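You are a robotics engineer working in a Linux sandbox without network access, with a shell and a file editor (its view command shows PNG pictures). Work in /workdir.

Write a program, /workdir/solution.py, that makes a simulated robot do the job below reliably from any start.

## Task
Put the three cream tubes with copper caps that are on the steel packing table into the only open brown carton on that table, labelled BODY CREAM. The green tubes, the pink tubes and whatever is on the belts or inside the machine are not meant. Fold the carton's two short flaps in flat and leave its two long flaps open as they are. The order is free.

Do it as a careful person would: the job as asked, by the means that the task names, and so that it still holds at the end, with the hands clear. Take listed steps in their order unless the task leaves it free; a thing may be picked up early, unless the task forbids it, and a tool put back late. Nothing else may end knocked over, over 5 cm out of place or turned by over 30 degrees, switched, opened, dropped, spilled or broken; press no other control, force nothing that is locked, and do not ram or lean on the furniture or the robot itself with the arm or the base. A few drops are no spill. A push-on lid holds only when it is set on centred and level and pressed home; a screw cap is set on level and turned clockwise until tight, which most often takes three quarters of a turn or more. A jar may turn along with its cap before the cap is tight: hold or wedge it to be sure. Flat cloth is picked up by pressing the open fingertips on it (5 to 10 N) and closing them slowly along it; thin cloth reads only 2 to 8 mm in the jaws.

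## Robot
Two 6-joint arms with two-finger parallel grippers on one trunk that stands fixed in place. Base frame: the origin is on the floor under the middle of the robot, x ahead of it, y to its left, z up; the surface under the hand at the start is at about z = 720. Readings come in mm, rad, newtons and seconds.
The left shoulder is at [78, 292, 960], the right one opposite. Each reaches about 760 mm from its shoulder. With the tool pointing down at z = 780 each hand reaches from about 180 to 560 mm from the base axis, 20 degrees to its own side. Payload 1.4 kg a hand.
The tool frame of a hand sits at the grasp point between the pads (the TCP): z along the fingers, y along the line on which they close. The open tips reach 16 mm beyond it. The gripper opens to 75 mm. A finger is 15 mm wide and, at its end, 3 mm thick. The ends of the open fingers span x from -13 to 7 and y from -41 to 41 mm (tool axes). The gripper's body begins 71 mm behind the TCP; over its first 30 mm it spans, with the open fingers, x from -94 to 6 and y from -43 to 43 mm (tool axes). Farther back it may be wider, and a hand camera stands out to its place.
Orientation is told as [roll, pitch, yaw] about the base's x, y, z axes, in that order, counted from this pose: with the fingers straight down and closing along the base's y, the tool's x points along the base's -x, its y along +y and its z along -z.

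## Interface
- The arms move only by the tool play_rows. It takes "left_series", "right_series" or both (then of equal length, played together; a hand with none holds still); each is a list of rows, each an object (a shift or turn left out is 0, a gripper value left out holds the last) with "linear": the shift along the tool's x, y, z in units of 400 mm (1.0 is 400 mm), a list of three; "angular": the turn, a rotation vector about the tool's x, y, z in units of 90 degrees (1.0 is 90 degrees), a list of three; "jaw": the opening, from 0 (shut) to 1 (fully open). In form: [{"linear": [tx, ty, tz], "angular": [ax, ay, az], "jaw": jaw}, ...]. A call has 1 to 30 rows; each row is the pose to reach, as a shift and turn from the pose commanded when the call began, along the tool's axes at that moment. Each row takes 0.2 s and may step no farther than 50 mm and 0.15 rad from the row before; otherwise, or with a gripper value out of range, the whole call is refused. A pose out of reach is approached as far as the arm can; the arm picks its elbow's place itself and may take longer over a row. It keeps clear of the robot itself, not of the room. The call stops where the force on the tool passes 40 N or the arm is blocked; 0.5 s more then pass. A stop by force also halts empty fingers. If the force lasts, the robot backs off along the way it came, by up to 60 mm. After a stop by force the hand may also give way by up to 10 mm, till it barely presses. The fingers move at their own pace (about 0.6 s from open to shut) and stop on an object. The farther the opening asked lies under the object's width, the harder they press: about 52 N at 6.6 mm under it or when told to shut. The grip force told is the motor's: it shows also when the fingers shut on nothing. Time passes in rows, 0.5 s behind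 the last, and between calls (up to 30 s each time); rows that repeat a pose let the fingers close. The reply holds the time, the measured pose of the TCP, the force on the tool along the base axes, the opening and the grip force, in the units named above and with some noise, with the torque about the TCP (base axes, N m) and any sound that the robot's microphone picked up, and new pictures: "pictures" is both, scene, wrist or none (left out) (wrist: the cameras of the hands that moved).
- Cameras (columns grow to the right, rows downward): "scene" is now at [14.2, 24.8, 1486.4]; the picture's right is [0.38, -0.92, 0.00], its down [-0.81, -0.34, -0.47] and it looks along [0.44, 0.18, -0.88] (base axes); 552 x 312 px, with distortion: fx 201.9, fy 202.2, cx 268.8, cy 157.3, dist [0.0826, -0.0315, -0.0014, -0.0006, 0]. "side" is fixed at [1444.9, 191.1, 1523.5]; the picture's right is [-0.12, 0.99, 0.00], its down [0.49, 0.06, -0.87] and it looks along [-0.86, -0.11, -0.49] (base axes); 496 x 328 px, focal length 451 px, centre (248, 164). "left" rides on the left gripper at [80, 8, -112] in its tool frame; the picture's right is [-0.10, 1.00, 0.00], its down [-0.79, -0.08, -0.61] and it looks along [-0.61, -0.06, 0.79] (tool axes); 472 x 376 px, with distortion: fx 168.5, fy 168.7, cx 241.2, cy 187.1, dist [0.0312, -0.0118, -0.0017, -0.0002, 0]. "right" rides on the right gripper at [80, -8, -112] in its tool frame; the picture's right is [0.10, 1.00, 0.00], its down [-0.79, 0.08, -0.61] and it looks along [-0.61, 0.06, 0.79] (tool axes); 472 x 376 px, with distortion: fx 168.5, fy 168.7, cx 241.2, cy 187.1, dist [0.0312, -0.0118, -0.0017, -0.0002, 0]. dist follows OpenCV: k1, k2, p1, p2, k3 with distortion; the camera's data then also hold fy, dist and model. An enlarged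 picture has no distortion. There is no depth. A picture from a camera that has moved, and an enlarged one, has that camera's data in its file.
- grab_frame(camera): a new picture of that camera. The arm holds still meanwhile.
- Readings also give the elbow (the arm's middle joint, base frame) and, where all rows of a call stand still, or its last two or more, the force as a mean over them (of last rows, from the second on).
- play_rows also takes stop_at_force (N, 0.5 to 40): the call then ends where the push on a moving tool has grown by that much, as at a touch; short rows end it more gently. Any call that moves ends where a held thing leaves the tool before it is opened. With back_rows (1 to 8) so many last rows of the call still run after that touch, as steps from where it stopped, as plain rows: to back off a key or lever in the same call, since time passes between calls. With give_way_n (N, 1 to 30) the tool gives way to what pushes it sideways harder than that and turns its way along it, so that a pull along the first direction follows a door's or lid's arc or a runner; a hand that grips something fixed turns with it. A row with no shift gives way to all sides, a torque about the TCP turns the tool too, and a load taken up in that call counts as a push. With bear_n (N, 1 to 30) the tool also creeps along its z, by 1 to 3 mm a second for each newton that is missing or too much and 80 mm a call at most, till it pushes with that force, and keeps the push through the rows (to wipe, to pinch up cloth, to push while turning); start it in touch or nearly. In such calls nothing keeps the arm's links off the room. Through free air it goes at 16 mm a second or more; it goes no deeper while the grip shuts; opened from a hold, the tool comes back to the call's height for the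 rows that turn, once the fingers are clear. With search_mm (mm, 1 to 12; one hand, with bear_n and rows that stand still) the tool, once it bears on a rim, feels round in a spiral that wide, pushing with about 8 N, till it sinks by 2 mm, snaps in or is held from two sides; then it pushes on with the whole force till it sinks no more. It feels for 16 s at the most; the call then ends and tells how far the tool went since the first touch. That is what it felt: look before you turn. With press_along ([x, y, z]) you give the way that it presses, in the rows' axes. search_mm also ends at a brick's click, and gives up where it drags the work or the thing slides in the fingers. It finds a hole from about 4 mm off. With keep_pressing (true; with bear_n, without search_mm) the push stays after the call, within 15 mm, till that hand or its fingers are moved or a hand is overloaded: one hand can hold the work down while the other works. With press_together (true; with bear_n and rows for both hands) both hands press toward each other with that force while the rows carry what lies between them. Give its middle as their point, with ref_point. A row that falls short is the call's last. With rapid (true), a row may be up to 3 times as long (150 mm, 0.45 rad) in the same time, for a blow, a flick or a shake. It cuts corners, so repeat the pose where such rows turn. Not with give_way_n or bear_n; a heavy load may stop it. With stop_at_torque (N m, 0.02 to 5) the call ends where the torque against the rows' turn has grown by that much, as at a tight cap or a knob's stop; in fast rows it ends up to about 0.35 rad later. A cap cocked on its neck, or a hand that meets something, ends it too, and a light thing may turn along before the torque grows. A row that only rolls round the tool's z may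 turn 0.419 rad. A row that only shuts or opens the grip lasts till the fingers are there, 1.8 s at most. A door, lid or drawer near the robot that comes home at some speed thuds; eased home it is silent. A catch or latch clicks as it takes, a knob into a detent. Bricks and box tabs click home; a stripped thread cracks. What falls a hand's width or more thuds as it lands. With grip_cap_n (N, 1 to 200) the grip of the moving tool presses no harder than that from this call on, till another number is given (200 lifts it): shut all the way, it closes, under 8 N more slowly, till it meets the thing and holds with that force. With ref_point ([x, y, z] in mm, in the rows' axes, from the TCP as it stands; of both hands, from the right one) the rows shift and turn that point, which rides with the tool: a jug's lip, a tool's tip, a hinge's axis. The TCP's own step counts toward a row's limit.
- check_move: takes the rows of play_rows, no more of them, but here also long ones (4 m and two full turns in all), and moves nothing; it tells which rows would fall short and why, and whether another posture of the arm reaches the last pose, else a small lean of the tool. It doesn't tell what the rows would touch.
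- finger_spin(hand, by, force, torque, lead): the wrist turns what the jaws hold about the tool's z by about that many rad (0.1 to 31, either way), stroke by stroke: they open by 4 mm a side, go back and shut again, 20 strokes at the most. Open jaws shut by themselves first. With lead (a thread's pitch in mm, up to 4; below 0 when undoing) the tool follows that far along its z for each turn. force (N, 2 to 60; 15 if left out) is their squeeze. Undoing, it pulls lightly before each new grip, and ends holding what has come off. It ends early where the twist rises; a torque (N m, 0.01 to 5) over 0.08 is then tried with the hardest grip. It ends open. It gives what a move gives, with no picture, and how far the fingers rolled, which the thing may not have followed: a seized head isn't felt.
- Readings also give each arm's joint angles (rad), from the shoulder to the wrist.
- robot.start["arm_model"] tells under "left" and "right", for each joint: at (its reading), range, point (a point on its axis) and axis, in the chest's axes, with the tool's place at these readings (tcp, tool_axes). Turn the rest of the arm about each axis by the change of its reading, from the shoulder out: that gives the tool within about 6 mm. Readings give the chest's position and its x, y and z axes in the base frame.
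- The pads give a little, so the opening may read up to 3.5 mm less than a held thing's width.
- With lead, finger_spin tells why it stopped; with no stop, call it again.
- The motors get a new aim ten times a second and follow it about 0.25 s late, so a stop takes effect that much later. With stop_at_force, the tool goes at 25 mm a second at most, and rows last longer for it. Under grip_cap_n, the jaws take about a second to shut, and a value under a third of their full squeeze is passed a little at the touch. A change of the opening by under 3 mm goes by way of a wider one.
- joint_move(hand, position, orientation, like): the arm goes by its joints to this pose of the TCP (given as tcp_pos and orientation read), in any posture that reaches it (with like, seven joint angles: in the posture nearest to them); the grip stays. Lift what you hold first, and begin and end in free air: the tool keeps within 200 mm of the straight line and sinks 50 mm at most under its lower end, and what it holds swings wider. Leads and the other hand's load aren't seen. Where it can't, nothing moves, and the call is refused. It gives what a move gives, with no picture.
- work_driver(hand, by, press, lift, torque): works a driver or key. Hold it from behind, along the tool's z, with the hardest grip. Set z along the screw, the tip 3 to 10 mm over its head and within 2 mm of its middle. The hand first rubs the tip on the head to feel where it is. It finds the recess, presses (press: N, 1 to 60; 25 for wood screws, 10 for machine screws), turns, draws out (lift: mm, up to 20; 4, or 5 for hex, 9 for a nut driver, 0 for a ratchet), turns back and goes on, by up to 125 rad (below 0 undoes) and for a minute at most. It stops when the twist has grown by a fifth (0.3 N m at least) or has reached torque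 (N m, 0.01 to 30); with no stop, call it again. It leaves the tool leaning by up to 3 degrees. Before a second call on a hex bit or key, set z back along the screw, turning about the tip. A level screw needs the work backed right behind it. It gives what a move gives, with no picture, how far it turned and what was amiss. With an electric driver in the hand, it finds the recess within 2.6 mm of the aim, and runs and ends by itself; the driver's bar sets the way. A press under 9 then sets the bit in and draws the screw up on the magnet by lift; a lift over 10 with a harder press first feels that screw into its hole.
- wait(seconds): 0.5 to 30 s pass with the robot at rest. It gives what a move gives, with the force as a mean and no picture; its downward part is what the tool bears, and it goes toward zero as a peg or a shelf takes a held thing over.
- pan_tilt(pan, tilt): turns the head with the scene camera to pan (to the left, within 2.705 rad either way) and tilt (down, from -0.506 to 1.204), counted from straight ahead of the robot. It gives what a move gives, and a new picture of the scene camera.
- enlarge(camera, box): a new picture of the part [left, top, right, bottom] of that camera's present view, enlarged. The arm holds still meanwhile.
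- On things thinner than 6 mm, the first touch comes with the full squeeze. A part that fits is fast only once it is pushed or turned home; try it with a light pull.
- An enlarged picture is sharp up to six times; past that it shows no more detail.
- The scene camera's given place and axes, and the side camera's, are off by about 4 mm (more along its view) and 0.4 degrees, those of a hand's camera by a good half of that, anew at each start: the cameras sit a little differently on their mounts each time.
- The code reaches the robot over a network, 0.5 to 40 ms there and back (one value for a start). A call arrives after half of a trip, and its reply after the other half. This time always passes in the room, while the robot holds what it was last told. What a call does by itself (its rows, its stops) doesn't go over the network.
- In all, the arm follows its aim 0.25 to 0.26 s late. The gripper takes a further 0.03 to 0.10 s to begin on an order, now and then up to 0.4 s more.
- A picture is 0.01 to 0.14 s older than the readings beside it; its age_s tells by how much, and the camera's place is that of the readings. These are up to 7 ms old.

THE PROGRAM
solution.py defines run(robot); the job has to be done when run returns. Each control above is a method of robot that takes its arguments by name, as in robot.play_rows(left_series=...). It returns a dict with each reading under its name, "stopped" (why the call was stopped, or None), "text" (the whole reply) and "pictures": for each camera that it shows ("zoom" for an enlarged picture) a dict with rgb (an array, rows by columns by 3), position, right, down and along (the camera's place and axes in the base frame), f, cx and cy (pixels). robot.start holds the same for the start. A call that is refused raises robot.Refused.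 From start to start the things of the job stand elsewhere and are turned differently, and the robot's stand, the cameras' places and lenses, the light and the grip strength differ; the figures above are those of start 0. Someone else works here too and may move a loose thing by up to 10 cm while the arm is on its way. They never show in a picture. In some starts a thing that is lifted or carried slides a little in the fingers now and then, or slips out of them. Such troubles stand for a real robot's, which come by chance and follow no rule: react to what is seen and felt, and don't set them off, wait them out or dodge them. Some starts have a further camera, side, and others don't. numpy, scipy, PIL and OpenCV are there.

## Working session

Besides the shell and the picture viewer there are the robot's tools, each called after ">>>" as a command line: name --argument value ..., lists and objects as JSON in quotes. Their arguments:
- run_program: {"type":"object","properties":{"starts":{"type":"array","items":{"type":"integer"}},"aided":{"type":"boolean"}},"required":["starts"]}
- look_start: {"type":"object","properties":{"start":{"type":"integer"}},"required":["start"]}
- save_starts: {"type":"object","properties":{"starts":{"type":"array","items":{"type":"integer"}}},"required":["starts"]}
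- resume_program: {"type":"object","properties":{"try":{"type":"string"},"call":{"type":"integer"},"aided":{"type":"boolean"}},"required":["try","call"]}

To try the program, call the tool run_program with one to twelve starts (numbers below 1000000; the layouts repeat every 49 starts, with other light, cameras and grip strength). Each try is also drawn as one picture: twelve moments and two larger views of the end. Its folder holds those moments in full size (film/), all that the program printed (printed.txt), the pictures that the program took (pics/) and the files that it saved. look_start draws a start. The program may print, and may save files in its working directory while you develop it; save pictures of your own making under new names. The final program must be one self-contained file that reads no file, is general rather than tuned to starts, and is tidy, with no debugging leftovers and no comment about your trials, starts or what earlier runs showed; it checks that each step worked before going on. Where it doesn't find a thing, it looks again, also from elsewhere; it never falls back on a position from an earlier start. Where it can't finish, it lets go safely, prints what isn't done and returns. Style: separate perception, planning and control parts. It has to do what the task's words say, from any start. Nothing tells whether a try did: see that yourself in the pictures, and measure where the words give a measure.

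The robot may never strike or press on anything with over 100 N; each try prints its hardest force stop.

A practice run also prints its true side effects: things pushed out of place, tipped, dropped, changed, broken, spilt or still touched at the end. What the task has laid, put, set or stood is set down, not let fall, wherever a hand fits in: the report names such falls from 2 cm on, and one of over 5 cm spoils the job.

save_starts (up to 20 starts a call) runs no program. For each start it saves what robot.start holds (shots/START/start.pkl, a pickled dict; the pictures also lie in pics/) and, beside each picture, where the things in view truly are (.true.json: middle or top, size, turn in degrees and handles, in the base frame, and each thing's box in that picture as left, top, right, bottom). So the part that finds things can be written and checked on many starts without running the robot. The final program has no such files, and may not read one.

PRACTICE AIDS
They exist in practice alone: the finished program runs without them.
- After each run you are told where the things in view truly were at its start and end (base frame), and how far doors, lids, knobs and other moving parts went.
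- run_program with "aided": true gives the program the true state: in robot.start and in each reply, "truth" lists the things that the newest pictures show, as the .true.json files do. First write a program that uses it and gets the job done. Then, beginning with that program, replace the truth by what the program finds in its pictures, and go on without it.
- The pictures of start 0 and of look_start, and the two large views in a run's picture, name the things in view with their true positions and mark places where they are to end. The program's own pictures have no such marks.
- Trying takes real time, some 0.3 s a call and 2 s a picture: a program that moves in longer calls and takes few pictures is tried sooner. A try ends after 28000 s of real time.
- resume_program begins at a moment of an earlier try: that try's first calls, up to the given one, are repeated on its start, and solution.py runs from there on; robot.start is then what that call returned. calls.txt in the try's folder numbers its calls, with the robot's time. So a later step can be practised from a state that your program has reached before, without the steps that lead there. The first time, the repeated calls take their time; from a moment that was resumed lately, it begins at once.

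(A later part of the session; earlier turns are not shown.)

```bash
cd /workdir; cat src/30_planning.py
```

```text
# ======================================================================================
# Planning: reach, clearance and the paths for picking, placing and folding
# ======================================================================================

class Kinematics:
    """Closed-form kinematics of one arm: a yaw, three parallel pitch joints and a two-axis wrist."""

    STRETCH_MARGIN, JOINT_MARGIN = 10.0, 0.07
    KNUCKLE = np.array([(94, 30, 0), (94, 21, 21), (94, 21, -21), (94, 0, 30), (94, 0, -30), (65, 30, 0)], float)

    def __init__(self, model, chest):
        used = [i for i, (low, high) in enumerate(model["range"]) if high > low]
        point, axis = np.array(model["point"])[used] + chest, unit(np.array(model["axis"])[used])
        self.low, self.high = np.array(model["range"])[used].T
        tool = Pose(np.array(model["tcp"]) + chest, np.array(model["tool_axes"]).T)
        wrist = point[5] + axis[5] * dot(point[4] - point[5], axis[5])
        self.wrist = tool.inward(wrist[None])[0]
        self.base = vector(point[0, 0], point[0, 1], point[1, 2])
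        out = unit((wrist - self.base) * [1, 1, 0])
        side = np.cross(UP, out)
        chain = np.vstack([point[1:4], wrist]) - self.base
        self.shoulder = chain[0] @ out
        self.upper, self.fore, self.link = np.hypot(np.diff(chain @ out), np.diff(chain[:, 2]))
        knuckle = np.cross(tool.R[:, 2], side)
        self.sign = np.sign(dot(axis, np.array([UP, -side, -side, -side, knuckle, tool.R[:, 2]])))
        self.zero = np.array(model["at"])[used] - self.sign * self._solve(tool)[0]

    def covers(self, point):
        return np.linalg.norm((point - self.base)[:2]) < 740

    def _solve(self, tool):
        wrist = tool.p + tool.R @ self.wrist - self.base
        azimuth = np.arctan2(wrist[..., 1], wrist[..., 0])
        out = vector(np.cos(azimuth), np.sin(azimuth), 0)
        side, along = np.cross(UP, out), tool.R[..., 2]
        link = np.arctan2(dot(along, out), -along[..., 2]) - np.pi / 2
        r = dot(wrist, out) - self.shoulder - self.link * np.cos(link)
        z = wrist[..., 2] - self.link * np.sin(link)
        span = np.hypot(r, z)
        bend = np.arccos(np.clip((span ** 2 - self.upper ** 2 - self.fore ** 2) / (2 * self.upper * self.fore), -1, 1))
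        upper = np.arctan2(z, r) + np.arctan2(self.fore * np.sin(bend), self.upper + self.fore * np.cos(bend))
        knuckle = unit(np.cross(along, side))
        roll = np.arctan2(dot(tool.R[..., 1], knuckle), -dot(tool.R[..., 0], knuckle))
        swing = np.arcsin(np.clip(dot(along, side), -1, 1))
        return np.stack([azimuth, upper, -bend, link - upper + bend, swing, roll], axis=-1), span, knuckle

    def joints(self, tool):
        middle = (self.low + self.high) / 2
        return middle + wrap(self.zero + self.sign * self._solve(tool)[0] - middle)

    def tool(self, joints):
        azimuth, upper, bend, link, swing, roll = np.moveaxis((joints - self.zero) * self.sign, -1, 0)
        pitch = np.cumsum([upper, bend, link], axis=0)
        lengths = np.array([self.upper, self.fore, self.link])
        r, z = self.shoulder + np.tensordot(lengths, np.cos(pitch), 1), np.tensordot(lengths, np.sin(pitch), 1)
        R = about("z", azimuth) @ about("y", -pitch[2] - np.pi / 2) @ about("x", swing) @ TOOL_DOWN @ about("z", roll)
        return Pose(self.base + vector(r * np.cos(azimuth), r * np.sin(azimuth), z) - R @ self.wrist, R)

    def shortfall(self, tool, spare=0.0):
        """By how much (mm) each pose overstretches the arm or passes a joint's end."""
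        joints, room = self.joints(tool), self.JOINT_MARGIN
        stretch = self._solve(tool)[1] + self.STRETCH_MARGIN + spare - (self.upper + self.fore)
        ends = 2 * LEVER * np.maximum(self.low + room - joints, joints - self.high + room)
        return excess(np.concatenate([stretch[..., None], ends], axis=-1))

    def knuckle_points(self, tool):
        """The lower rim of the motor that stands out from the wrist, away from the shoulder."""
        knuckle, along = self._solve(tool)[2], tool.R[..., 2]
        frame = Pose(tool.p + tool.R @ self.wrist, np.stack([knuckle, along, np.cross(knuckle, along)], axis=-1))
        return frame.outward(self.KNUCKLE)


@dataclass
class Slot:
    """A tube's place in the carton: so far beside its middle and above its floor, with the cap toward this end."""

    lane: float
    lift: float
    cap_end: int
    confirmed: bool = False  # whether a tube was let go of there and then seen in the carton


@dataclass
class Scene:
    """What is known of the table: the carton, the tubes that are still out and the slots of the packed ones."""

    carton: Carton
    loose: list
    packed: list

    def slot(self, lane, cap_end):
        """The slot in a lane, on top of what lies there. Tubes nest better with their caps at opposite ends."""
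        lifts = [0.0]
        for other in self.packed:
            wide, high = (37.0, 37.0) if other.cap_end == cap_end else (48.0, 21.0)
            if abs(lane - other.lane) < wide:
                lifts.append(other.lift + high * np.sqrt(1 - ((lane - other.lane) / wide) ** 2))
        return Slot(lane, max(lifts), cap_end)

    def slot_under(self, tube):
        local = self.carton.pose.inverse() @ tube
        return self.slot(local.p[1], int(local.R[0, 0] < 0))

    def gap_under(self, tube):
        """How far a tube's lowest point is above the carton's floor or contents; endless if it is not over them."""
        pile = max([10.0] + [slot.lift + 2 * Tube.RADIUS for slot in self.packed])
        inside = self.carton.holds(tube.p[None], -10)[0]
        return tube.outward(Tube.surface())[:, 2].min() - Carton.FLOOR_Z - pile if inside else np.inf

    def free_slots(self):
        """The lowest slots. The first two tubes go along the walls, to leave room."""
        lanes = (-34.0, 34.0) if len(self.packed) < 2 else (-34.0, 0.0, 34.0)
        slots = [self.slot(lane, cap_end) for lane in lanes for cap_end in (0, 1)]
        return [slot for slot in slots if slot.lift < min(other.lift for other in slots) + 18]


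@dataclass
class Grasp:
    """A way to take a tube: where along it, with the camera toward its cap or flipped, and how tilted."""

    flipped: bool
    place: float
    pitch: float
    tilt: float

    PAD = np.array([-2.0, 0.0, 4.0])  # where the tube's axis passes between the fingers
    OPENING, RELEASE = 60.0, 53.0

    def tool(self, tube):
        R = (about("z", tube.heading()) @ about("x", self.tilt) @ about("y", self.pitch)
             @ about("z", np.pi * self.flipped) @ np.diag([1.0, -1.0, -1.0]))
        return Pose(tube.p + np.multiply.outer(self.place, tube.R[:, 0]) - R @ self.PAD, R)


@dataclass
class Transfer:
    """A plan for one tube: how to take it, where to lay it, and how it is shifted and turned on its way down."""

    cost: float
    tube: Pose
    grasp: Grasp
    slot: Slot
    steps: np.ndarray


@dataclass
class Swing:
    """A plan to push one flap: the hand's orientation at some of its angles, and the place along its edge."""

    cost: float
    side: int
    way: int
    angles: np.ndarray
    orientations: np.ndarray
    offset: float

    def orientation(self, angle):
        index = np.interp(self.way * angle, self.way * self.angles, np.arange(len(self.angles)))
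        low = min(int(index), len(self.angles) - 2)
        turn = turn_of(self.orientations[low + 1] @ self.orientations[low].T)
        return rotation((index - low) * turn) @ self.orientations[low]


class Planner:
    """Plans for one arm. Poses are true ones; bias tells how far they lie from the arm's readings."""

    SAFE_Z = 915.0  # above flaps and everything else that stands on the table
    ENTRY_HEIGHT, HOVER_HEIGHT = 125.0, 195.0
    DECK_FRONT, DECK_TOP, FOOT_RADIUS = 174.0, 886.0, 90.0
    BACK_OFF = (0.0, 38.0, 95.0)
    TUBE_SURFACE = Tube.surface()

    def __init__(self, kinematics, bias, scene):
        self.kinematics, self.bias, self.scene, self.carton = kinematics, bias, scene, scene.carton

    # ---- terms that all plans share

    def _reach(self, tool, spare=0.0):
        return 3 * self.kinematics.shortfall(tool.moved(-self.bias), spare)

    def _hand(self, tool, opening):
        return np.concatenate([tool.outward(Hand.outline(opening)), self.kinematics.knuckle_points(tool)], axis=-2)

    def _crowding(self, points, gap, sides=range(4)):
        """How far the points come within gap of the carton, or too near the robot's deck and the arm's foot."""
        deck = np.minimum(self.DECK_FRONT - points[..., 0], self.DECK_TOP - points[..., 2])
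        foot = self.FOOT_RADIUS - np.linalg.norm((points - self.kinematics.base)[..., :2], axis=-1)
        return flat(4 * excess(np.maximum(deck, foot)),
                    *(excess(gap - self.carton.side_distance(side, points)) for side in sides if self.carton))

    def _other_tubes(self, points, gap, tube=None):
        others = [other for other in self.scene.loose if tube is None or np.linalg.norm(other.p - tube.p) > 20]
        return flat(points[..., :0], *(excess(gap - Tube.distance(other, points)) for other in others))

    # ---- travel

    def route(self, start, goal, opening, hold=None):
        """Poses from start to goal that keep above the things on the table."""
        ends = Pose.stack([start, goal]).moved(-self.bias)
        first, last = self.kinematics.joints(ends)
        share = np.array([0.03, 0.25, 0.5, 0.75, 0.97])[:, None]
        guess = self.kinematics.tool(first + share * (last - first)).moved(self.bias)

        def outline(tool):
            hand = self._hand(tool, opening)
            return hand if hold is None else np.concatenate([hand, (tool @ hold).outward(self.TUBE_SURFACE)], -2)

        guess = guess.shifted(np.outer(excess(self.SAFE_Z - outline(guess)[..., 2].min(-1)), UP))

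        def residuals(x):
            keys = guess.moved(x.reshape(len(x), -1, 6))
            chain = Pose.stack([start] + [keys[:, i] for i in range(len(guess))] + [goal], axis=1)
            between = chain[:, :-1].toward(chain[:, 1:], 0.5)
            return flat(self._reach(keys), self._reach(between), 0.05 * x,
                        0.4 * self._crowding(outline(keys), 22), 0.4 * self._crowding(outline(between), 18),
                        0.5 * excess(self.SAFE_Z - 45 - outline(keys[:, 1:-1])[..., 2].min(-1)))

        keys = guess.moved(minimise(residuals, np.zeros(6 * len(guess)), 15)[0].reshape(-1, 6))
        return [keys[i] for i in range(len(keys))] + [goal]

    def lookout(self, point):
        """A pose in free air from which the hand's camera sees a point on the table clear of the fingers."""
        way = point - self.kinematics.base
        guess = Pose(vector(point[0], point[1], self.SAFE_Z + 60), about("z", np.arctan2(way[1], way[0])) @ TOOL_DOWN)

        def residuals(x):
            tool = guess.moved(x)
            sight = tool.inward(point[None])[:, 0] - Hand.CAMERA
            return flat(self._reach(tool), excess(self.SAFE_Z - self._hand(tool, Hand.FULL_OPENING)[..., 2]), 0.1 * x,
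                        0.5 * (sight[:, :2] - np.outer(sight[:, 2], [-0.25, 0.0])))

        return guess.moved(minimise(residuals, np.zeros(6))[0])

    # ---- picking

    def _approach_guess(self, tool):
        """The grasp and the two poses before it, from which the camera looks at the tube."""
        back = unit(UP - tool.R[..., 2])
        return Pose.stack([tool.shifted(distance * back) for distance in self.BACK_OFF], axis=tool.p.ndim - 1)

    def _grasp_terms(self, tube, flipped, x):
        tool = Grasp(flipped, x[:, 0], x[:, 1] / LEVER, x[:, 2] / LEVER).tool(tube)
        approach = self._approach_guess(tool)[:, :2]
        hand = self._hand(approach, Grasp.OPENING)
        return tool, flat(self._reach(approach), self._crowding(hand, 14), self._other_tubes(hand, 4, tube),
                          0.5 * excess(TABLE_Z - 2 - hand[..., 2]), 0.08 * (x[:, 0] - 30), excess(x[:, 0] - 42),
                          excess(-15 - x[:, 0]), 0.05 * x[:, 1], 0.08 * x[:, 2], excess(np.abs(x[:, 2]) - 50))

    def approach(self, tube, grasp):
        """Tool poses for the far look, the near look and the grasp."""
        guess = self._approach_guess(grasp.tool(tube))

        def poses(x):
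            return guess.moved(np.concatenate([np.zeros((len(x), 6)), x], axis=1).reshape(len(x), 3, 6))

        def residuals(x):
            keys = poses(x)[:, 1:]
            hand = self._hand(keys, Grasp.OPENING)
            lifted = (keys @ (guess[0].inverse() @ tube)).outward(self.TUBE_SURFACE)
            return flat(self._reach(keys), self._crowding(hand, 18), 0.5 * self._crowding(lifted, 12),
                        x * np.repeat([0.6, 0.2, 0.15, 0.1], 3))

        keys = poses(minimise(residuals, np.zeros(12), 15)[0][None])[0]
        return keys[2], keys[1], keys[0]

    # ---- placing

    def _descent_guess(self, slot, heights):
        rest = self.carton.pose @ Tube.lying(0.0, slot.lane, np.pi * slot.cap_end, Carton.FLOOR)
        return rest.shifted(np.outer([slot.lift, *heights], UP))

    def _pile_cost(self, tube):
        """Grows with the height at which a tube laid here would meet those that are packed."""
        return (0.2 * (self.scene.slot_under(tube).lift - min(slot.lift for slot in self.scene.free_slots()))) ** 2

    def _descent_terms(self, guess, hold, x):
        """Terms for the tube's poses from its place on the carton's floor upward."""
        x = x.reshape(len(x), -1, 6)
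        keys = guess.moved(x)
        along = np.r_[np.linspace(0, 1, 8), 1.33, 1.67, 2.0]
        along = along[along <= len(guess) - 1]
        low = np.minimum(along.astype(int), len(guess) - 2)
        chain = keys[:, low].toward(keys[:, low + 1], along - low)
        tool = chain @ hold.inverse()
        hand, tube = self._hand(tool, Grasp.RELEASE), chain.outward(self.TUBE_SURFACE)
        gap = np.interp(tube[..., 2], [Carton.RIM_Z, Carton.RIM_Z + 40], [7, 16])
        drop, sideways = x[:, 0, 2], x[:, 0, :3] @ self.carton.pose.R[:, 1]
        off_middle = np.abs(self.carton.pose.inward(keys.p)[..., :2])
        return flat(self._reach(tool), 0.7 * self._crowding(hand, 9), 0.45 * self._crowding(tube, gap),
                    excess(Carton.FLOOR_Z - tube[:, 0, :, 2]), excess(Carton.FLOOR_Z - hand[:, 0, :, 2]),
                    0.25 * drop, 0.6 * excess(drop - 10), 0.5 * x[:, 1:, 2], 0.15 * sideways,
                    0.03 * x[:, :, 3:], 0.04 * np.diff(x, axis=1), 2 * excess(off_middle - [30, 55]))

    def _transfer(self, tube, slot, flipped, pitch):
        """Chooses the grasp together with the way into the carton that it leaves."""
        guess = self._descent_guess(slot, [self.ENTRY_HEIGHT])

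        def residuals(x):
            tool, terms = self._grasp_terms(tube, flipped, x[:, :3])
            hold = Pose.stack([tool.inverse() @ tube], axis=1)
            return flat(terms, self._descent_terms(guess, hold, x[:, 3:]))

        x, cost = minimise(residuals, np.r_[5.0 if flipped else 35.0, LEVER * pitch, np.zeros(13)])
        grasp = Grasp(flipped, x[0], x[1] / LEVER, x[2] / LEVER)
        return Transfer(cost + self._pile_cost(guess[0].moved(x[3:9])), tube, grasp, slot, x[3:].reshape(2, 6))

    def transfer(self, tube):
        """The cheapest way found to bring a tube into the carton."""
        plans = [self._transfer(tube, slot, flipped, 0.0) for slot in self.scene.free_slots() for flipped in (False, True)]
        plans.sort(key=lambda plan: plan.cost)
        if plans[0].cost > 25:
            plans += [self._transfer(tube, plan.slot, plan.grasp.flipped, pitch)
                      for plan in plans[:3] for pitch in (-0.35, 0.35)]
        return min(plans, key=lambda plan: plan.cost)

    def descent(self, hold, slot, steps):
        """Cost and tool poses for a held tube: above the flaps, just above the rim, and set down.

        It begins with the planned steps, and tries the tube level and pitched if they no longer fit."""
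        guess, tries = self._descent_guess(slot, [self.ENTRY_HEIGHT, self.HOVER_HEIGHT]), []
        pitched = np.r_[0, 0, 15, 25 * self.carton.pose.R[:, 1]]
        for start in (steps[[0, 1, 1]], np.zeros(6), pitched, pitched * [1, 1, 1, -1, -1, -1]):
            x, cost = minimise(lambda x: self._descent_terms(guess, hold, x), np.broadcast_to(start, (3, 6)).ravel(), 60)
            tries.append((cost + self._pile_cost(guess[0].moved(x[:6])), guess.moved(x.reshape(3, 6)) @ hold.inverse()))
            if cost < 40:
                break
        cost, tool = min(tries, key=lambda pair: pair[0])
        return cost, tool[2], tool[1], tool[0]

    def set_down(self, hold, origin):
        """Tool poses high over and on a free spot of the table, near where the held tube came from."""
        def poses(x):
            tube = Tube.lying(origin.p[0] + x[:, 0], origin.p[1] + x[:, 1], origin.heading() + x[:, 2] / LEVER)
            return Pose.stack([tube.shifted(height * UP) for height in (100.0, 0.0)], axis=1)

        def residuals(x):
            tool = poses(x) @ hold.inverse()
            points = np.concatenate([self._hand(tool, Grasp.RELEASE), poses(x).outward(self.TUBE_SURFACE)], axis=-2)
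            return flat(self._reach(tool), self._crowding(points, 25), self._other_tubes(points, 25), 0.2 * x)

        tool = poses(minimise(residuals, np.zeros(3))[0][None])[0] @ hold.inverse()
        return tool[0], tool[1]

    # ---- flaps

    FINGER_EDGES = np.array([[0, 0.2, -1], [0, -0.2, -1], [-0.95, 0.2, -1], [-0.95, -0.2, -1]])
    FINGERTIP = np.array([[x, y, 16.0] for x in (-4, 8) for y in (-3, 3)])

    def flap_contact(self, side, way, angle, R, offset):
        """The tool pose in which the shut fingers push a flap that stands at this angle.

        way is +1 to fold it in and -1 to open it. The fingertip lies on the flap's face where it can; else
        the finger's flank lies across the free edge. Also returns the angle by which the tip then stands
        off the face, and the direction that leads out of the contact."""
        frame = self.carton.flap_frame(side, angle)
        face, hinge, edge = way * frame.R[..., 0], frame.R[..., 1], frame.R[..., 2]
        flanks = self.FINGER_EDGES @ np.swapaxes(R, -1, -2)
        stand_off = excess(np.arctan2(-dot(flanks, face[..., None, :]), dot(flanks, edge[..., None, :])).max(-1))
        sine, cosine = np.sin(stand_off)[..., None], np.cos(stand_off)[..., None]
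        overlap = 16 + 12 * sine ** 2
        touch = (frame.p + np.asarray(offset)[..., None] * hinge + (Carton.FLAP - overlap * cosine) * edge
                 + (Carton.BOARD / 2 + overlap * sine) * face)
        normal = cosine * face + sine * edge
        corners = (self.FINGERTIP - Hand.TIP) @ np.swapaxes(R, -1, -2)
        middle = touch - dot(corners, normal[..., None, :]).min(-1)[..., None] * normal
        return Pose(middle - R @ Hand.TIP, R), stand_off, normal

    @staticmethod
    def _lead_in(contact, normal):
        """The poses before a first contact: fingers drawn back, then beside the flap."""
        beside = contact.shifted(14 * normal)
        return beside.shifted(-40 * contact.R[..., 2]), beside

    def _swing(self, side, way, angles, guess, offset, stiffness):
        """Improves on the guessed orientations of the hand; stiffness holds the first of them near its guess."""
        frames = self.carton.flap_frame(side, angles)
        others = [other for other in range(4) if other != side]

        def orientations(x):
            return rotation(x[:, 1:].reshape(len(x), -1, 3) / LEVER) @ guess

        def residuals(x):
            R = orientations(x)
            tool, stand_off, normal = self.flap_contact(side, way, angles, R, x[:, :1])
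            poses = Pose.stack([*self._lead_in(tool[:, 0], normal[:, 0]), *(tool[:, i] for i in range(len(angles))),
                                tool[:, -1].shifted(30 * normal[:, -1])], axis=1)
            hand = self._hand(poses, 0.0)
            far = np.linalg.norm(hand - poses.p[..., None, :], axis=-1) > 40
            on_flap = np.abs(frames.inward(hand[:, 2:-1]) - [0, 0, Carton.FLAP / 2])
            plate = np.linalg.norm(excess(on_flap - [0, Carton.HALF_FLAP[side], Carton.FLAP / 2]), axis=-1)
            wall = self.carton.side_distance(side, hand, np.pi)
            return flat(0.6 * self._reach(poses), 0.12 * self._reach(tool[:, -1], 16.0),
                        0.6 * self._crowding(hand, 18, others), self._other_tubes(hand, 15),
                        0.6 * excess(12 - plate) * far[:, 2:-1], 0.6 * excess(12 - wall), 3 * stand_off,
                        15 * excess(stand_off - np.radians(45)), 0.05 * x[:, 0], excess(np.abs(x[:, 0]) - 38),
                        7 * np.diff(R, axis=1), 0.01 * x[:, 1:], stiffness * x[:, 1:4], 5 * R[:, -1, :2, 2])

        x, cost = minimise(residuals, np.r_[offset, np.zeros(3 * len(angles))])
        return Swing(cost, side, way, angles, orientations(x[None])[0], x[0])

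    def _swing_angles(self, side, target):
        now = self.carton.flaps[side]
        return np.linspace(now, target, int(abs(target - now) / np.radians(25)) + 2)

    def swing(self, side, target):
        """The cheapest way found to push a flap to the target angle."""
        angles = self._swing_angles(side, target)
        to_edge = self.carton.flap_frame(side, angles[0]).outward(Carton.FLAP * UP[None])[0] - self.kinematics.base
        azimuth, lean = np.arctan2(to_edge[1], to_edge[0]), np.interp(np.hypot(*to_edge[:2]), [400, 660], [0.1, 0.7])
        guesses = about("z", azimuth) @ about("y", -lean) @ about("z", np.array([-1.4, 0.0, 1.4])) @ TOOL_DOWN
        return min((self._swing(side, 1 if target > angles[0] else -1, angles, guess, 0.0, 0.0) for guess in guesses),
                   key=lambda plan: plan.cost)

    def adapt_swing(self, swing):
        """The same swing for the present bias of the hand and angle of the flap."""
        angles = self._swing_angles(swing.side, swing.angles[-1])
        guess = np.array([swing.orientation(angle) for angle in angles])
        return self._swing(swing.side, swing.way, angles, guess, swing.offset, 0.1)

    def swing_contact(self, swing, angle):
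        """The tool pose of a planned swing at any flap angle, and the direction out of the contact."""
        tool, _, normal = self.flap_contact(swing.side, swing.way, angle, swing.orientation(angle), swing.offset)
        return tool, normal

    def swing_path(self, swing, first, last):
        angles = np.linspace(first, last, int(abs(last - first) / 0.14) + 2)
        return [self.swing_contact(swing, angle)[0] for angle in angles]

    def swing_lead_in(self, swing):
        return self._lead_in(*self.swing_contact(swing, self.carton.flaps[swing.side]))


def plan_transfer(arms, scene):
    """The easiest transfer, with its arm. Hard ones come last, when the hand need not go so deep."""
    return min(((arm.planner(scene).transfer(tube), arm) for tube in scene.loose for arm in arms
                if arm.kinematics.covers(tube.p)), key=lambda pair: pair[0].cost)


def plan_swing(arms, scene, side, target):
    return min(((arm.planner(scene).swing(side, target), arm) for arm in arms), key=lambda pair: pair[0].cost)
```

```bash
cd /workdir; cat src/40_control.py src/50_job.py; cat dev_log.py; cat build.py
```

```text
# ======================================================================================
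# Control: the arms
# ======================================================================================

class Setback(Exception):
    """A step did not go as planned; the job looks at the table again and goes on from what it sees."""


class Arm:
    """Moves one arm along true poses, given the bias of its readings that the hand camera has found."""

    FAST, SLOW, TURN_PER_ROW, MAX_ROWS = 32.0, 12.0, 0.12, 30
    ARM_LENGTH = 400.0
    GRIP_FORCE, TUBE_WIDTHS = 48.0, (30.0, 56.0)

    def __init__(self, robot, side):
        self.robot, self.side, self.reply = robot, side, robot.start
        self.kinematics = Kinematics(robot.start["arm_model"][side], np.array(robot.start["chest position"]))
        self.bias = np.zeros(6)
        self.hold = None  # the pose of the held tube in the tool frame
        self.way_out = []  # the poses that lead from among the things back into free air
        self.command = self.reading()
        outward = 1.0 if side == "left" else -1.0
        self.parking = Pose([200.0, 520.0 * outward, 1020.0], about("z", 0.9 * outward) @ TOOL_DOWN)

    def reading(self):
        angles = self.reply[self.side + "_orientation"]
        return Pose(self.reply[self.side + "_tcp_pos"], Rotation.from_euler("xyz", angles).as_matrix() @ TOOL_DOWN)

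    def where(self):
        return self.reading().moved(self.bias)

    def lag(self):
        """How far the command lies ahead of the soft arm."""
        return self.reading().step_to(self.command)

    def opening(self):
        return self.reply[self.side + "_opening"]

    def planner(self, scene):
        return Planner(self.kinematics, self.bias, scene)

    def grips_tube(self):
        return self.TUBE_WIDTHS[0] < self.opening() < self.TUBE_WIDTHS[1] and self.reply[self.side + "_grip_force"] > 8

    def view(self):
        picture = self.robot.grab_frame(camera=self.side)["pictures"][self.side]
        view = View(picture, self.reading(), self.bias)
        view.hide_hand(self.opening())
        return view

    def _play(self, commands, opening=None, **options):
        for first in range(0, len(commands), self.MAX_ROWS):
            batch, rows = commands[first:first + self.MAX_ROWS], []
            for command in batch:
                step = self.command.inverse() @ command
                rows.append({"linear": (step.p / 400).tolist(), "angular": (turn_of(step.R) / (np.pi / 2)).tolist()})
                if opening is not None:
                    rows[-1]["jaw"] = opening / Hand.FULL_OPENING
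            self.reply = self.robot.play_rows(**{self.side + "_series": rows}, **options)
            fell_short = "out of reach" in self.reply["text"]
            self.command = self.reading() if self.reply["stopped"] or fell_short else batch[-1]
            if self.hold is not None and not self.grips_tube():
                self.hold = None
                raise Setback(f"the tube slipped out of the {self.side} hand")
            if self.reply["stopped"]:
                raise Setback(f"the {self.side} arm stopped: {self.reply['stopped']}")
            if fell_short and np.linalg.norm(self.command.p - commands[-1].p) > 15:
                raise Setback(f"the {self.side} arm could not reach a pose")

    def move(self, poses, speed=FAST, lag=0.0, opening=None):
        """Goes through the poses in straight lines, the command running ahead by lag.

        It slows down where the shoulder has far to turn, as the joints would get out of step there."""
        commands = [self.command]
        for pose in poses:
            start, goal = commands[-1], pose.moved(lag - self.bias)
            step, swing = start.step_to(goal), np.ptp(self.kinematics.joints(Pose.stack([start, goal]))[:, :2], axis=0)
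            rows = max(max(np.linalg.norm(step[:3]), self.ARM_LENGTH * swing.max()) / speed,
                       np.linalg.norm(step[3:]) / LEVER / self.TURN_PER_ROW)
            commands += [start.toward(goal, share) for share in np.linspace(0, 1, int(rows) + 2)[1:]]
        self._play(commands[1:], opening)

    def settle_on(self, pose, tolerance=3.0):
        """Makes up for the friction that has kept the arm short of a pose."""
        if np.linalg.norm(self.where().p - pose.p) > tolerance:
            self.move([pose], self.SLOW, np.clip(self.lag(), -10, 10))

    def lower(self, start, goal, beyond, lag):
        """Goes down from start to a little beyond goal in steps; stops where it trails by more than its free lag."""
        length = np.linalg.norm(goal.p - start.p)
        for left in np.r_[np.arange(length - 20, 52, -20), np.arange(48, -beyond - 1, -8)]:
            self.move([goal.toward(start, left / length)], self.SLOW, lag)
            if self.lag()[2] < min(lag[2], 0) - 7:
                return

    def travel(self, scene, goal, opening=None):
        width = max(self.opening(), opening or 0.0)
        self.move(self.planner(scene).route(self.where(), goal, width, self.hold), opening=opening)

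    def set_jaws(self, opening):
        self._play([self.command], opening, grip_cap_n=self.GRIP_FORCE)

    def let_go(self):
        self.hold = None
        self.set_jaws(min(self.opening() + 11, Hand.FULL_OPENING))

    def withdraw(self):
        """Leaves by the way that it came, from where it has got to."""
        way_out, self.way_out = self.way_out, []
        ahead = [pose for pose in way_out[:-1] if pose.p[2] > self.where().p[2] + 5] + way_out[-1:]
        if ahead:
            self.move(ahead, 1.5 * self.SLOW)

    def park(self, scene):
        """Goes out of the head camera's view; the closing joint move renews the known command."""
        self.withdraw()
        if np.linalg.norm(self.reading().p - self.parking.p) < 25:
            return
        self.travel(scene, self.parking.moved(self.bias))
        angles = Rotation.from_matrix(self.parking.R @ TOOL_DOWN).as_euler("xyz")
        self.reply = self.robot.joint_move(hand=self.side, position=self.parking.p.tolist(), orientation=angles.tolist(),
                                           like=list(self.reply[self.side + "_joint angles"]))
        self.command, self.bias = self.parking, np.zeros(6)
# ======================================================================================
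# The job: look, choose a step, do it, check it
# ======================================================================================

@dataclass
class Look:
    """How unsure the hand's pose is when its camera looks, and how many pixels off an edge may therefore lie."""

    spread: np.ndarray
    reach: int


class Job:
    """Looks at the table before every step, so that it can go on from whatever has happened."""

    TUBES, MAX_STEPS, MAX_TRIES = 3, 30, 4
    FLAT, SPREAD = np.radians(90.0), np.radians(-80.0)
    ON_TARGET, FLAT_ENOUGH, STILL_OPEN = np.radians(2.5), np.radians([84.0, 100.0]), np.radians(9.0)
    FIRST_LOOK, NEXT_LOOK = Look(np.array([18.0, 18, 9, 7, 7, 12]), 60), Look(np.full(6, 3.0), 36)
    ENOUGH_OUTLINE = 20
    EASY, HOPELESS = 30.0, 450.0  # the costs of plans that keep clear of everything, and of plans that do not fit

    def __init__(self, robot):
        self.head = Head(robot)
        self.arms = [Arm(robot, side) for side in ("left", "right")]
        self.scene = Scene(None, [], [])
        self.carried = None  # the transfer under way
        self.open_flaps = None  # the flaps' angles as they were found
        self.tries = Counter()
        self.pick_spots = []  # where a tube has been reached for

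    def tubes_to_pack(self):
        return self.TUBES - len(self.scene.packed)

    def carrier(self):
        return next((arm for arm in self.arms if arm.hold is not None), None)

    def tubes_on_table(self):
        return self.tubes_to_pack() - bool(self.carrier())

    def worth_trying(self, point):
        tried = sum(np.linalg.norm(spot - point) < 15 for spot in self.pick_spots)
        return tried < self.MAX_TRIES and any(arm.kinematics.covers(point) for arm in self.arms)

    def may_try(self, what, limit=MAX_TRIES):
        self.tries[what] += 1
        return self.tries[what] <= limit

    # ---- looking

    def survey(self):
        """Finds the carton and the loose tubes with the head camera, turning it if any of them is missing.

        A tube that a flap now hides is taken to lie where it was last seen, until the hand's camera tells."""
        for arm in self.arms:
            arm.park(self.scene)
        carton, loose = None, []
        for area in Head.AREAS:
            view = self.head.table_view(area)
            carton = carton or self.head.locate_carton(view, self.scene.carton)
            loose = distinct(loose + find_tubes(view, carton, self.worth_trying))
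            if carton and len(loose) >= self.tubes_on_table():
                break
        if not carton:
            raise Setback("the open carton is not to be seen")
        if self.open_flaps is None:
            self.open_flaps = carton.flaps
        if len(loose) > self.tubes_on_table():
            self.scene.packed = [slot for slot in self.scene.packed if slot.confirmed]
        last_seen = [tube for tube in self.scene.loose if self.worth_trying(tube.p)]
        self.scene.carton, self.scene.loose = carton, distinct(loose + last_seen)[:self.tubes_on_table()]

    def search(self):
        """Looks into, beside and behind the carton with the hands' cameras for a tube that the head misses."""
        scene, middle = self.scene, self.scene.carton.pose.p
        nearer = min(self.arms, key=lambda arm: np.linalg.norm(arm.kinematics.base - middle))
        for arm, offset in ((nearer, [0, 0, 0]), (self.arms[0], [60, 250, 0]), (self.arms[1], [60, -250, 0])):
            arm.travel(scene, arm.planner(scene).lookout(middle + offset), Hand.FULL_OPENING)
            view = self.aim_at_carton(arm, self.FIRST_LOOK)
            scene.loose = distinct(scene.loose + find_tubes(view, scene.carton, self.worth_trying))
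            if len(scene.loose) < self.tubes_on_table() and not any(offset):
                if carton_filling(view, scene.carton) > 0.3 * len(scene.packed) + 0.1:
                    scene.packed.append(self.carried.slot if self.carried else scene.slot(0.0, 0))
            if len(scene.loose) >= self.tubes_on_table():
                return
            arm.park(scene)

    def adopt(self, arm, view, fit, what):
        """Takes over the hand's bias from a fit. A large one counts only after the head has found the thing unmoved."""
        shift = np.linalg.norm(fit.x[:3])
        if fit.support < 0.55 or fit.count < self.ENOUGH_OUTLINE or shift > 36:
            raise Setback(f"{what} is not where it was")
        if shift > 22 and self.may_try(("doubt", what, self.tubes_to_pack()), 1):
            raise Setback(f"{what} may have been moved")
        arm.bias = view.bias = arm.bias + fit.x[:6]

    def aim_at_tube(self, arm, tube, look):
        """Corrects the hand's bias by a tube. Returns the tube's pose, and whether the carton left it in sight."""
        view = arm.view()
        found, fit = fit_lying_tube(view, tube, self.scene.carton, look.spread, 1.5, look.reach)
        if fit.count < self.ENOUGH_OUTLINE:
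            return tube, False
        self.adopt(arm, view, fit, "the tube")
        return found, True

    def aim_at_carton(self, arm, look, flaps=()):
        """Corrects the hand's bias by the carton, and measures the held tube and the flaps that may have moved."""
        view, carton, loose = arm.view(), self.scene.carton, np.isin(range(4), flaps)
        if arm.hold is not None:
            self.check_hold(arm, view)
            view.hide_held(arm.hold)
        found, fit = fit_carton(view, carton, look.spread, 0.3, np.where(loose, 0.14, 0.03), look.reach, flaps)
        self.adopt(arm, view, fit, "the carton")
        self.scene.carton = Carton(carton.x, carton.y, carton.heading, np.where(loose, found.flaps, carton.flaps))
        return view

    @staticmethod
    def measure_hold(arm, view):
        """Measures how the tube lies in the fingers; False if the picture does not tell."""
        hold, fit = fit_held_tube(view, arm.hold)
        if fit.support > 0.45:
            arm.hold = hold
        return fit.support > 0.45

    def check_hold(self, arm, view):
        if not self.measure_hold(arm, view):
            raise Setback("the tube has shifted in the fingers")

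    # ---- tubes

    def pick(self, arm, plan):
        tube = plan.tube
        self.pick_spots.append(tube.p)
        self.scene.loose.remove(tube)
        far, _, _ = arm.planner(self.scene).approach(tube, plan.grasp)
        arm.travel(self.scene, far, Grasp.OPENING)
        tube, in_sight = self.aim_at_tube(arm, tube, self.FIRST_LOOK)
        if not in_sight:
            self.aim_at_carton(arm, self.FIRST_LOOK)
        far, near, _ = arm.planner(self.scene).approach(tube, plan.grasp)
        arm.way_out = [far]
        arm.move([near], Arm.SLOW)
        tube, _ = self.aim_at_tube(arm, tube, self.NEXT_LOOK)
        far, near, grip = arm.planner(self.scene).approach(tube, plan.grasp)
        arm.way_out, lag = [near, far], arm.lag()
        arm.move([near, grip], Arm.SLOW, lag)
        arm.settle_on(grip)
        arm.set_jaws(0.0)
        if not arm.grips_tube():
            arm.set_jaws(Grasp.OPENING)
            raise Setback("the fingers missed the tube")
        arm.hold, self.carried = arm.where().inverse() @ tube, plan
        arm.withdraw()
        self.check_hold(arm, arm.view())

    def place(self, arm):
        def poses():
            return arm.planner(self.scene).descent(arm.hold, self.carried.slot, self.carried.steps)[1:]

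        arm.travel(self.scene, poses()[0])
        self.aim_at_carton(arm, self.FIRST_LOOK)
        hover, entry, _ = poses()
        arm.way_out = [hover]
        arm.move([hover.toward(entry, 0.3), entry], Arm.SLOW)
        self.aim_at_carton(arm, self.NEXT_LOOK)
        hover, entry, rest = poses()
        arm.way_out = [rest.toward(entry, 0.3), entry, hover]
        arm.lower(entry, rest, self.carried.slot.lift + 8, arm.lag())
        tube = arm.where() @ arm.hold
        gap = self.scene.gap_under(tube)
        if gap > 28 or gap > 12 and self.may_try("deeper", 2):
            raise Setback("the tube did not get down into the carton")
        slot = self.scene.slot_under(tube)
        self.scene.packed.append(slot)
        arm.let_go()
        arm.withdraw()
        view = self.aim_at_carton(arm, self.NEXT_LOOK, Carton.LONG_SIDES)
        if carton_filling(view, self.scene.carton) < 0.1 * len(self.scene.packed):
            self.scene.packed.pop()
            raise Setback("the tube is not to be seen in the carton")
        slot.confirmed, self.carried = True, None

    def put_back(self, arm):
        high, rest = arm.planner(self.scene).set_down(arm.hold, self.carried.tube)
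        arm.travel(self.scene, high)
        arm.way_out = [high]
        arm.lower(high, rest, 16, arm.lag())
        arm.let_go()
        arm.withdraw()
        self.carried = None

    def go_on_carrying(self, arm):
        """Tries once more to bring a tube that is still held into the carton, or lays it down to be gripped anew."""
        if self.measure_hold(arm, arm.view()) and self.may_try(("carry", len(self.pick_spots)), 1):
            planner = arm.planner(self.scene)
            ways = [(planner.descent(arm.hold, slot, self.carried.steps)[0], slot) for slot in self.scene.free_slots()]
            cost, self.carried.slot = min(ways, key=lambda way: way[0])
            if cost < self.HOPELESS / 3:
                self.place(arm)
                return
        self.put_back(arm)

    def pack_next(self):
        """Packs one tube, or first spreads a short flap wider if that makes room for the hand's camera."""
        (plan, arm), carton = plan_transfer(self.arms, self.scene), self.scene.carton
        spread = [(plan_transfer(self.arms, replace(self.scene, carton=carton.with_flap(side, self.SPREAD)))[0].cost, side)
                  for side in Carton.SHORT_SIDES
                  if plan.cost > self.EASY and carton.flaps[side] > self.SPREAD + 0.3 and self.tries["spread", side] < 2]
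        cost, side = min(spread, default=(np.inf, None))
        if cost < 0.7 * plan.cost:
            self.tries["spread", side] += 1
            self.swing(side, self.SPREAD)
        else:
            self.pick(arm, plan)
            self.place(arm)

    # ---- flaps

    def swing(self, side, target):
        """Pushes a flap round its hinge with the shut fingers, in ever smaller steps."""
        plan, arm = plan_swing(self.arms, self.scene, side, target)
        if plan.cost > self.HOPELESS:
            raise Setback("no hand gets at the flap")
        arm.set_jaws(0.0)
        arm.travel(self.scene, arm.planner(self.scene).swing_lead_in(plan)[0])
        self.aim_at_carton(arm, self.FIRST_LOOK, [side])
        if self.left_to_swing(plan) < self.ON_TARGET:
            return
        plan = arm.planner(self.scene).adapt_swing(plan)
        back, beside = arm.planner(self.scene).swing_lead_in(plan)
        arm.way_out = [back]
        arm.move([back, beside], Arm.SLOW)
        self.aim_at_carton(arm, self.NEXT_LOOK, [side])
        for count in range(12):
            if self.left_to_swing(plan) < self.ON_TARGET or not self.push_flap(arm, plan, touching=count > 0):
                break
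            self.aim_at_carton(arm, self.NEXT_LOOK, [side])
        arm.withdraw()

    def left_to_swing(self, plan):
        return plan.way * (plan.angles[-1] - self.scene.carton.flaps[plan.side])

    def push_flap(self, arm, plan, touching):
        """One step of a swing. The last ones start from where the fingers are, by the flap's measured angle.

        Does nothing and returns False if the fingers are already farther on than that angle allows."""
        planner, now, left = arm.planner(self.scene), self.scene.carton.flaps[plan.side], self.left_to_swing(plan)
        goal = now + plan.way * (min(left - 0.33, 1.0) if left > 0.5 else 0.55 * left)
        path, lag = planner.swing_path(plan, now, goal), 0.0
        contact, normal = planner.swing_contact(plan, goal)
        if touching and left <= 0.5:
            slack = path[0].step_to(arm.where())
            if np.linalg.norm(slack[:3]) > 18 or slack[:3] @ normal < -6:
                return False
            lag = slack + arm.lag()
        arm.way_out = [contact.shifted(30 * normal), contact.shifted(30 * normal + 25 * UP)]
        arm.move(path[1:] if touching else path, Arm.SLOW, lag)
        self.scene.carton = self.scene.carton.with_flap(plan.side, goal)
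        return True

    def flaps_amiss(self):
        """The flaps that do not stand as they should in the end, with the angles that they should have."""
        flaps = self.scene.carton.flaps
        return ([(side, self.open_flaps[side]) for side in Carton.LONG_SIDES
                 if abs(flaps[side] - self.open_flaps[side]) > self.STILL_OPEN]
                + [(side, self.FLAT) for side in Carton.SHORT_SIDES
                   if not self.FLAT_ENOUGH[0] < flaps[side] < self.FLAT_ENOUGH[1]])

    # ---- the whole

    def step(self):
        """Does the next thing that the table calls for; False when nothing is left to try."""
        self.survey()
        if self.carrier():
            self.go_on_carrying(self.carrier())
            return True
        missing = self.tubes_to_pack() - len(self.scene.loose)
        if missing and self.may_try(("search", missing, bool(self.scene.loose)), 1 if self.scene.loose else 3):
            self.search()
            return True
        amiss = [(side, angle) for side, angle in self.flaps_amiss() if self.tries["flap", side] < self.MAX_TRIES]
        amiss = [(side, angle) for side, angle in amiss if side >= 2 or not self.scene.loose]
        if amiss:
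            side, angle = min(amiss, key=lambda flap: (flap[0] < 2, plan_swing(self.arms, self.scene, *flap)[0].cost))
            self.tries["flap", side] += 1
            self.swing(side, angle)
        elif self.scene.loose:
            self.pack_next()
        else:
            return False
        return True

    def work(self):
        for _ in range(self.MAX_STEPS):
            try:
                if not self.step():
                    break
            except (Setback, self.head.robot.Refused) as setback:
                print(f"Looking again: {setback}")

    def finish(self):
        """Lays down what is still held and takes the hands clear."""
        for arm in self.arms:
            try:
                if arm.hold is not None:
                    self.put_back(arm)
                arm.park(self.scene)
            except (Setback, self.head.robot.Refused) as setback:
                print(f"The {arm.side} hand may not be clear: {setback}")

    def report(self):
        undone = [f"{self.tubes_to_pack()} of the tubes are not known to be in the carton"] * bool(self.tubes_to_pack())
        if not self.scene.carton:
            undone.append("the open carton was not found")
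        else:
            undone += [f"a {'short' if side < 2 else 'long'} flap stands at {np.degrees(self.scene.carton.flaps[side]):.0f}"
                       f" instead of {np.degrees(angle):.0f} degrees" for side, angle in self.flaps_amiss()]
        print("Not done: " + "; ".join(undone) if undone else "Done: three tubes packed and both short flaps folded in.")


def run(robot):
    job = Job(robot)
    job.work()
    job.finish()
    job.report()
import pickle,time,sys,traceback
LOG=[]; MOVES=[]; TAG=['']
np.set_printoptions(precision=1,suppress=True,linewidth=200)
def _things(r,name): return [t for t in r.get('truth',[]) if name in t['name']]
_play=Arm._play
def _play2(self,commands,opening=None,**o):
    before=self.command
    try: _play(self,commands,opening,**o)
    finally:
        MOVES.append((self.side,[(c.p,c.R) for c in [before]+commands],{k:v for k,v in self.reply.items() if k not in('pictures','truth')}))
        extra=[l for l in self.reply['text'].split('\n') if 'heard' in l or 'reach' in l]
        print(f"      {sys._getframe(2).f_code.co_name} {self.side} t={self.reply['clock']} p={self.where().p} lag={self.lag()[:3]} o={self.opening()} {self.reply['stopped'] or ''} {extra or ''}")
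Arm._play=_play2
class Spy:
    def __init__(self,robot): self._r=robot; self.job=None
    def __getattr__(self,n):
        f=getattr(self._r,n)
        if n not in('grab_frame','enlarge','pan_tilt'): return f
        def g(**k):
            r=f(**k); arm=[a for a in self.job.arms if a.side==k.get('camera')]; arm=arm[0] if arm else None
            names=[x.name for x in traceback.extract_stack()[-6:-1]]
            c=self.job.scene.carton
            LOG.append(dict(tag='/'.join(x for x in names if x not in('step','work','run','w','view','_zoom','<module>','_run')),pic=list(r['pictures'].values())[0],truth=r.get('truth',[]),side=arm.side if arm else None,
              tool=(arm.reading().p,arm.reading().R) if arm else None,opening=arm.opening() if arm else None,bias=arm.bias if arm else None,
              hold=(arm.hold.p,arm.hold.R) if arm and arm.hold is not None else None,carton=(c.x,c.y,c.heading,c.flaps) if c else None))
            if r.get('truth') and (arm or 'measure' in LOG[-1]['tag']):
                print('         TRUE',[(t['name'][:5],t['now']) for t in _things(r,'carton flap')],[t['centre'] for t in _things(r,'cardboard')+_things(r,'body cream')])
            return r
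        return g
def _wrap(owner,name,fmt):
    f=getattr(owner,name) if owner else globals()[name]
    def w(*a,**k):
        t=time.process_time(); r=f(*a,**k); s=fmt(r,*a)
        if s: print(s,f'({time.process_time()-t:.1f}s)' if time.process_time()-t>1 else '')
        return r
    if owner: setattr(owner,name,w)
    else: globals()[name]=w
_wrap(None,'fit_carton',lambda r,*a: f"   #{len(LOG)-1} carton {r[0].pose.p[:2]} {np.degrees(r[0].heading):.1f} flaps {np.degrees(r[0].flaps)} +-{np.degrees(r[1].error[9:11])} bias {a[0].bias+r[1].x[:6]} sup {r[1].support:.2f}/{r[1].count}")
_wrap(None,'fit_lying_tube',lambda r,*a: f"   #{len(LOG)-1} tube {r[0].p[:2]} {np.degrees(r[0].heading()):.1f} bias {a[0].bias+r[1].x[:6]} sup {r[1].support:.2f}/{r[1].count}")
_wrap(None,'fit_held_tube',lambda r,*a: f"   #{len(LOG)-1} held d={r[1].x[6:]} tip {r[0].inward(Hand.TIP[None])[0]} sup {r[1].support:.2f}/{r[1].count}")
_wrap(None,'carton_filling',lambda r,*a: f"   filling {r:.2f}")
_wrap(None,'plan_transfer',lambda r,*a: f"PLAN flaps {np.degrees(a[1].carton.flaps[:2])} {r[1].side} cost {r[0].cost:.0f} tube {r[0].tube.p[:2]} flip {r[0].grasp.flipped} place {r[0].grasp.place:.0f} pitch {np.degrees(r[0].grasp.pitch):.0f} tilt {np.degrees(r[0].grasp.tilt):.0f} slot {r[0].slot.lane:.0f}/{r[0].slot.lift:.0f}/{r[0].slot.cap_end}")
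_wrap(None,'plan_swing',lambda r,*a: f"SWINGPLAN side {a[2]} to {np.degrees(a[3]):.0f} {r[1].side} cost {r[0].cost:.0f}")
_wrap(Planner,'adapt_swing',lambda r,*a: f"   adapted cost {r.cost:.0f}")
_wrap(Job,'push_flap',lambda r,*a: '' if r else '   PUSH REFUSED')
_wrap(Planner,'descent',lambda r,*a: f"   descent cost {r[0]:.0f} rest {a[0].carton.pose.inward((r[3]@a[1]).p[None])[0]}")
_wrap(Job,'survey',lambda r,j: f"SURVEY carton {j.scene.carton.pose.p[:2]} {np.degrees(j.scene.carton.heading):.1f} flaps {np.degrees(j.scene.carton.flaps)} loose {[t.p[:2].round().tolist() for t in j.scene.loose]} packed {[(round(t.lane),round(t.lift),t.cap_end) for t in j.scene.packed]}")
_wrap(Arm,'lower',lambda r,a,*b: f"   lowered: tube at {(a.where()@a.hold).p}")
_init=Job.__init__
def _init2(self,robot): robot.job=self; _init(self,robot)
Job.__init__=_init2
_run=run
def run(robot):
    out=sys.stdout; f=open('trace.txt','w'); keep=[]
    class T:
        def write(self,s):
            f.write(s)
            if s.startswith(('Looking','Done','Not done','The ')): keep.append(s)
        def flush(self): f.flush()
    sys.stdout=T()
    try: _run(Spy(robot))
    finally:
        sys.stdout=out; f.close(); print('\n'.join(keep)); pickle.dump((LOG,MOVES),open('log.pkl','wb'))
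import glob,sys
def source():
    return '\n\n'.join(open(f).read().rstrip('\n')+'\n' for f in sorted(glob.glob('/workdir/src/*.py')))
if __name__=='__main__':
    s=source()
    open('/workdir/core.py','w').write(s)
    if len(sys.argv)>1:
        if sys.argv[1]!='final': s+='\n\n'+open(sys.argv[1]).read()
        open('/workdir/solution.py','w').write(s)
```

```bash
cd /workdir; python3 build.py dev_log.py; cat summ.sh tr.sh; cat w4.py; ls runs | tail -5
```

```text
#!/bin/bash
# summ.sh runprefix : one block per try
for d in runs/$1*; do echo "== $d"; grep -h "^PLAN\|descent cost\|lowered\|^Looking\|adapted\|REFUSED\|^Not done\|^The " $d/trace.txt | sed -E 's/^PLAN.* (left|right) cost ([0-9]+).*flip (.).*slot ([^ ]+).*/|P\1 \2 f\3 \4/; s/ +descent cost ([0-9]+).*/d\1/; s/ +lowered.* ([0-9.]+) *\].*/z\1/; s/ +adapted cost ([0-9]+).*/|S\1/' | tr '\n' ' '; echo; done
#!/bin/bash
# tr.sh run from to : condensed trace between two clock values
awk -v a=$2 -v b=$3 '{ if (match($0,/ t=[0-9.]+/)) t=substr($0,RSTART+3,RLENGTH-3)+0; if (t>=a && t<=b) print }' runs/$1/trace.txt | grep -v "sup 0.[0-3].*(0\|^      lower" | sed -E "s/\('(left |right|front|back )', ([-0-9.]+)\)/\1\2/g; s/\.0([],])/\1/g; s/  +/ /g; s/bias \[0\. 0\. 0\. 0\. 0\. 0\.\]//" | cut -c1-${4:-190}
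import sys,glob,numpy as np,cv2,logs
from core import *
import core
src=open('w2.py').read(); rng=np.random.default_rng(0); exec(src[src.index('def spoil'):src.index('KINDS')])
np.set_printoptions(precision=2,suppress=True,linewidth=200)
C=Counter(); ims=[]
for d in sorted(glob.glob('runs/02[23]*'))[int(sys.argv[1])::2]:
    run=d.split('/')[1]; L=logs.log(run); e=L[1]; c=Carton(*L[3]['carton'])
    ref=find_tubes(View(e['pic']),c,lambda p:abs(p[1])<600); line=[]
    for kind in('warm','green','dark','bright','blur'):
        pic=dict(e['pic']); pic['rgb']=spoil(pic['rgb'],kind); v=View(pic); cand=tube_candidates(v,c)
        for t in ref:
            near=[k for k in cand if np.linalg.norm(k.p-t.p)<25]
            if not near: line.append(kind+':nocand'); continue
            k,f=fit_lying_tube(v,near[0],c,np.zeros(6),9.,12)
            if f.support<=0.65: line.append(f'{kind}:{f.support:.2f}')
    print(run,len(ref),*line)
023_start39
023_start41
023_start42
023_start44
023_start46
```

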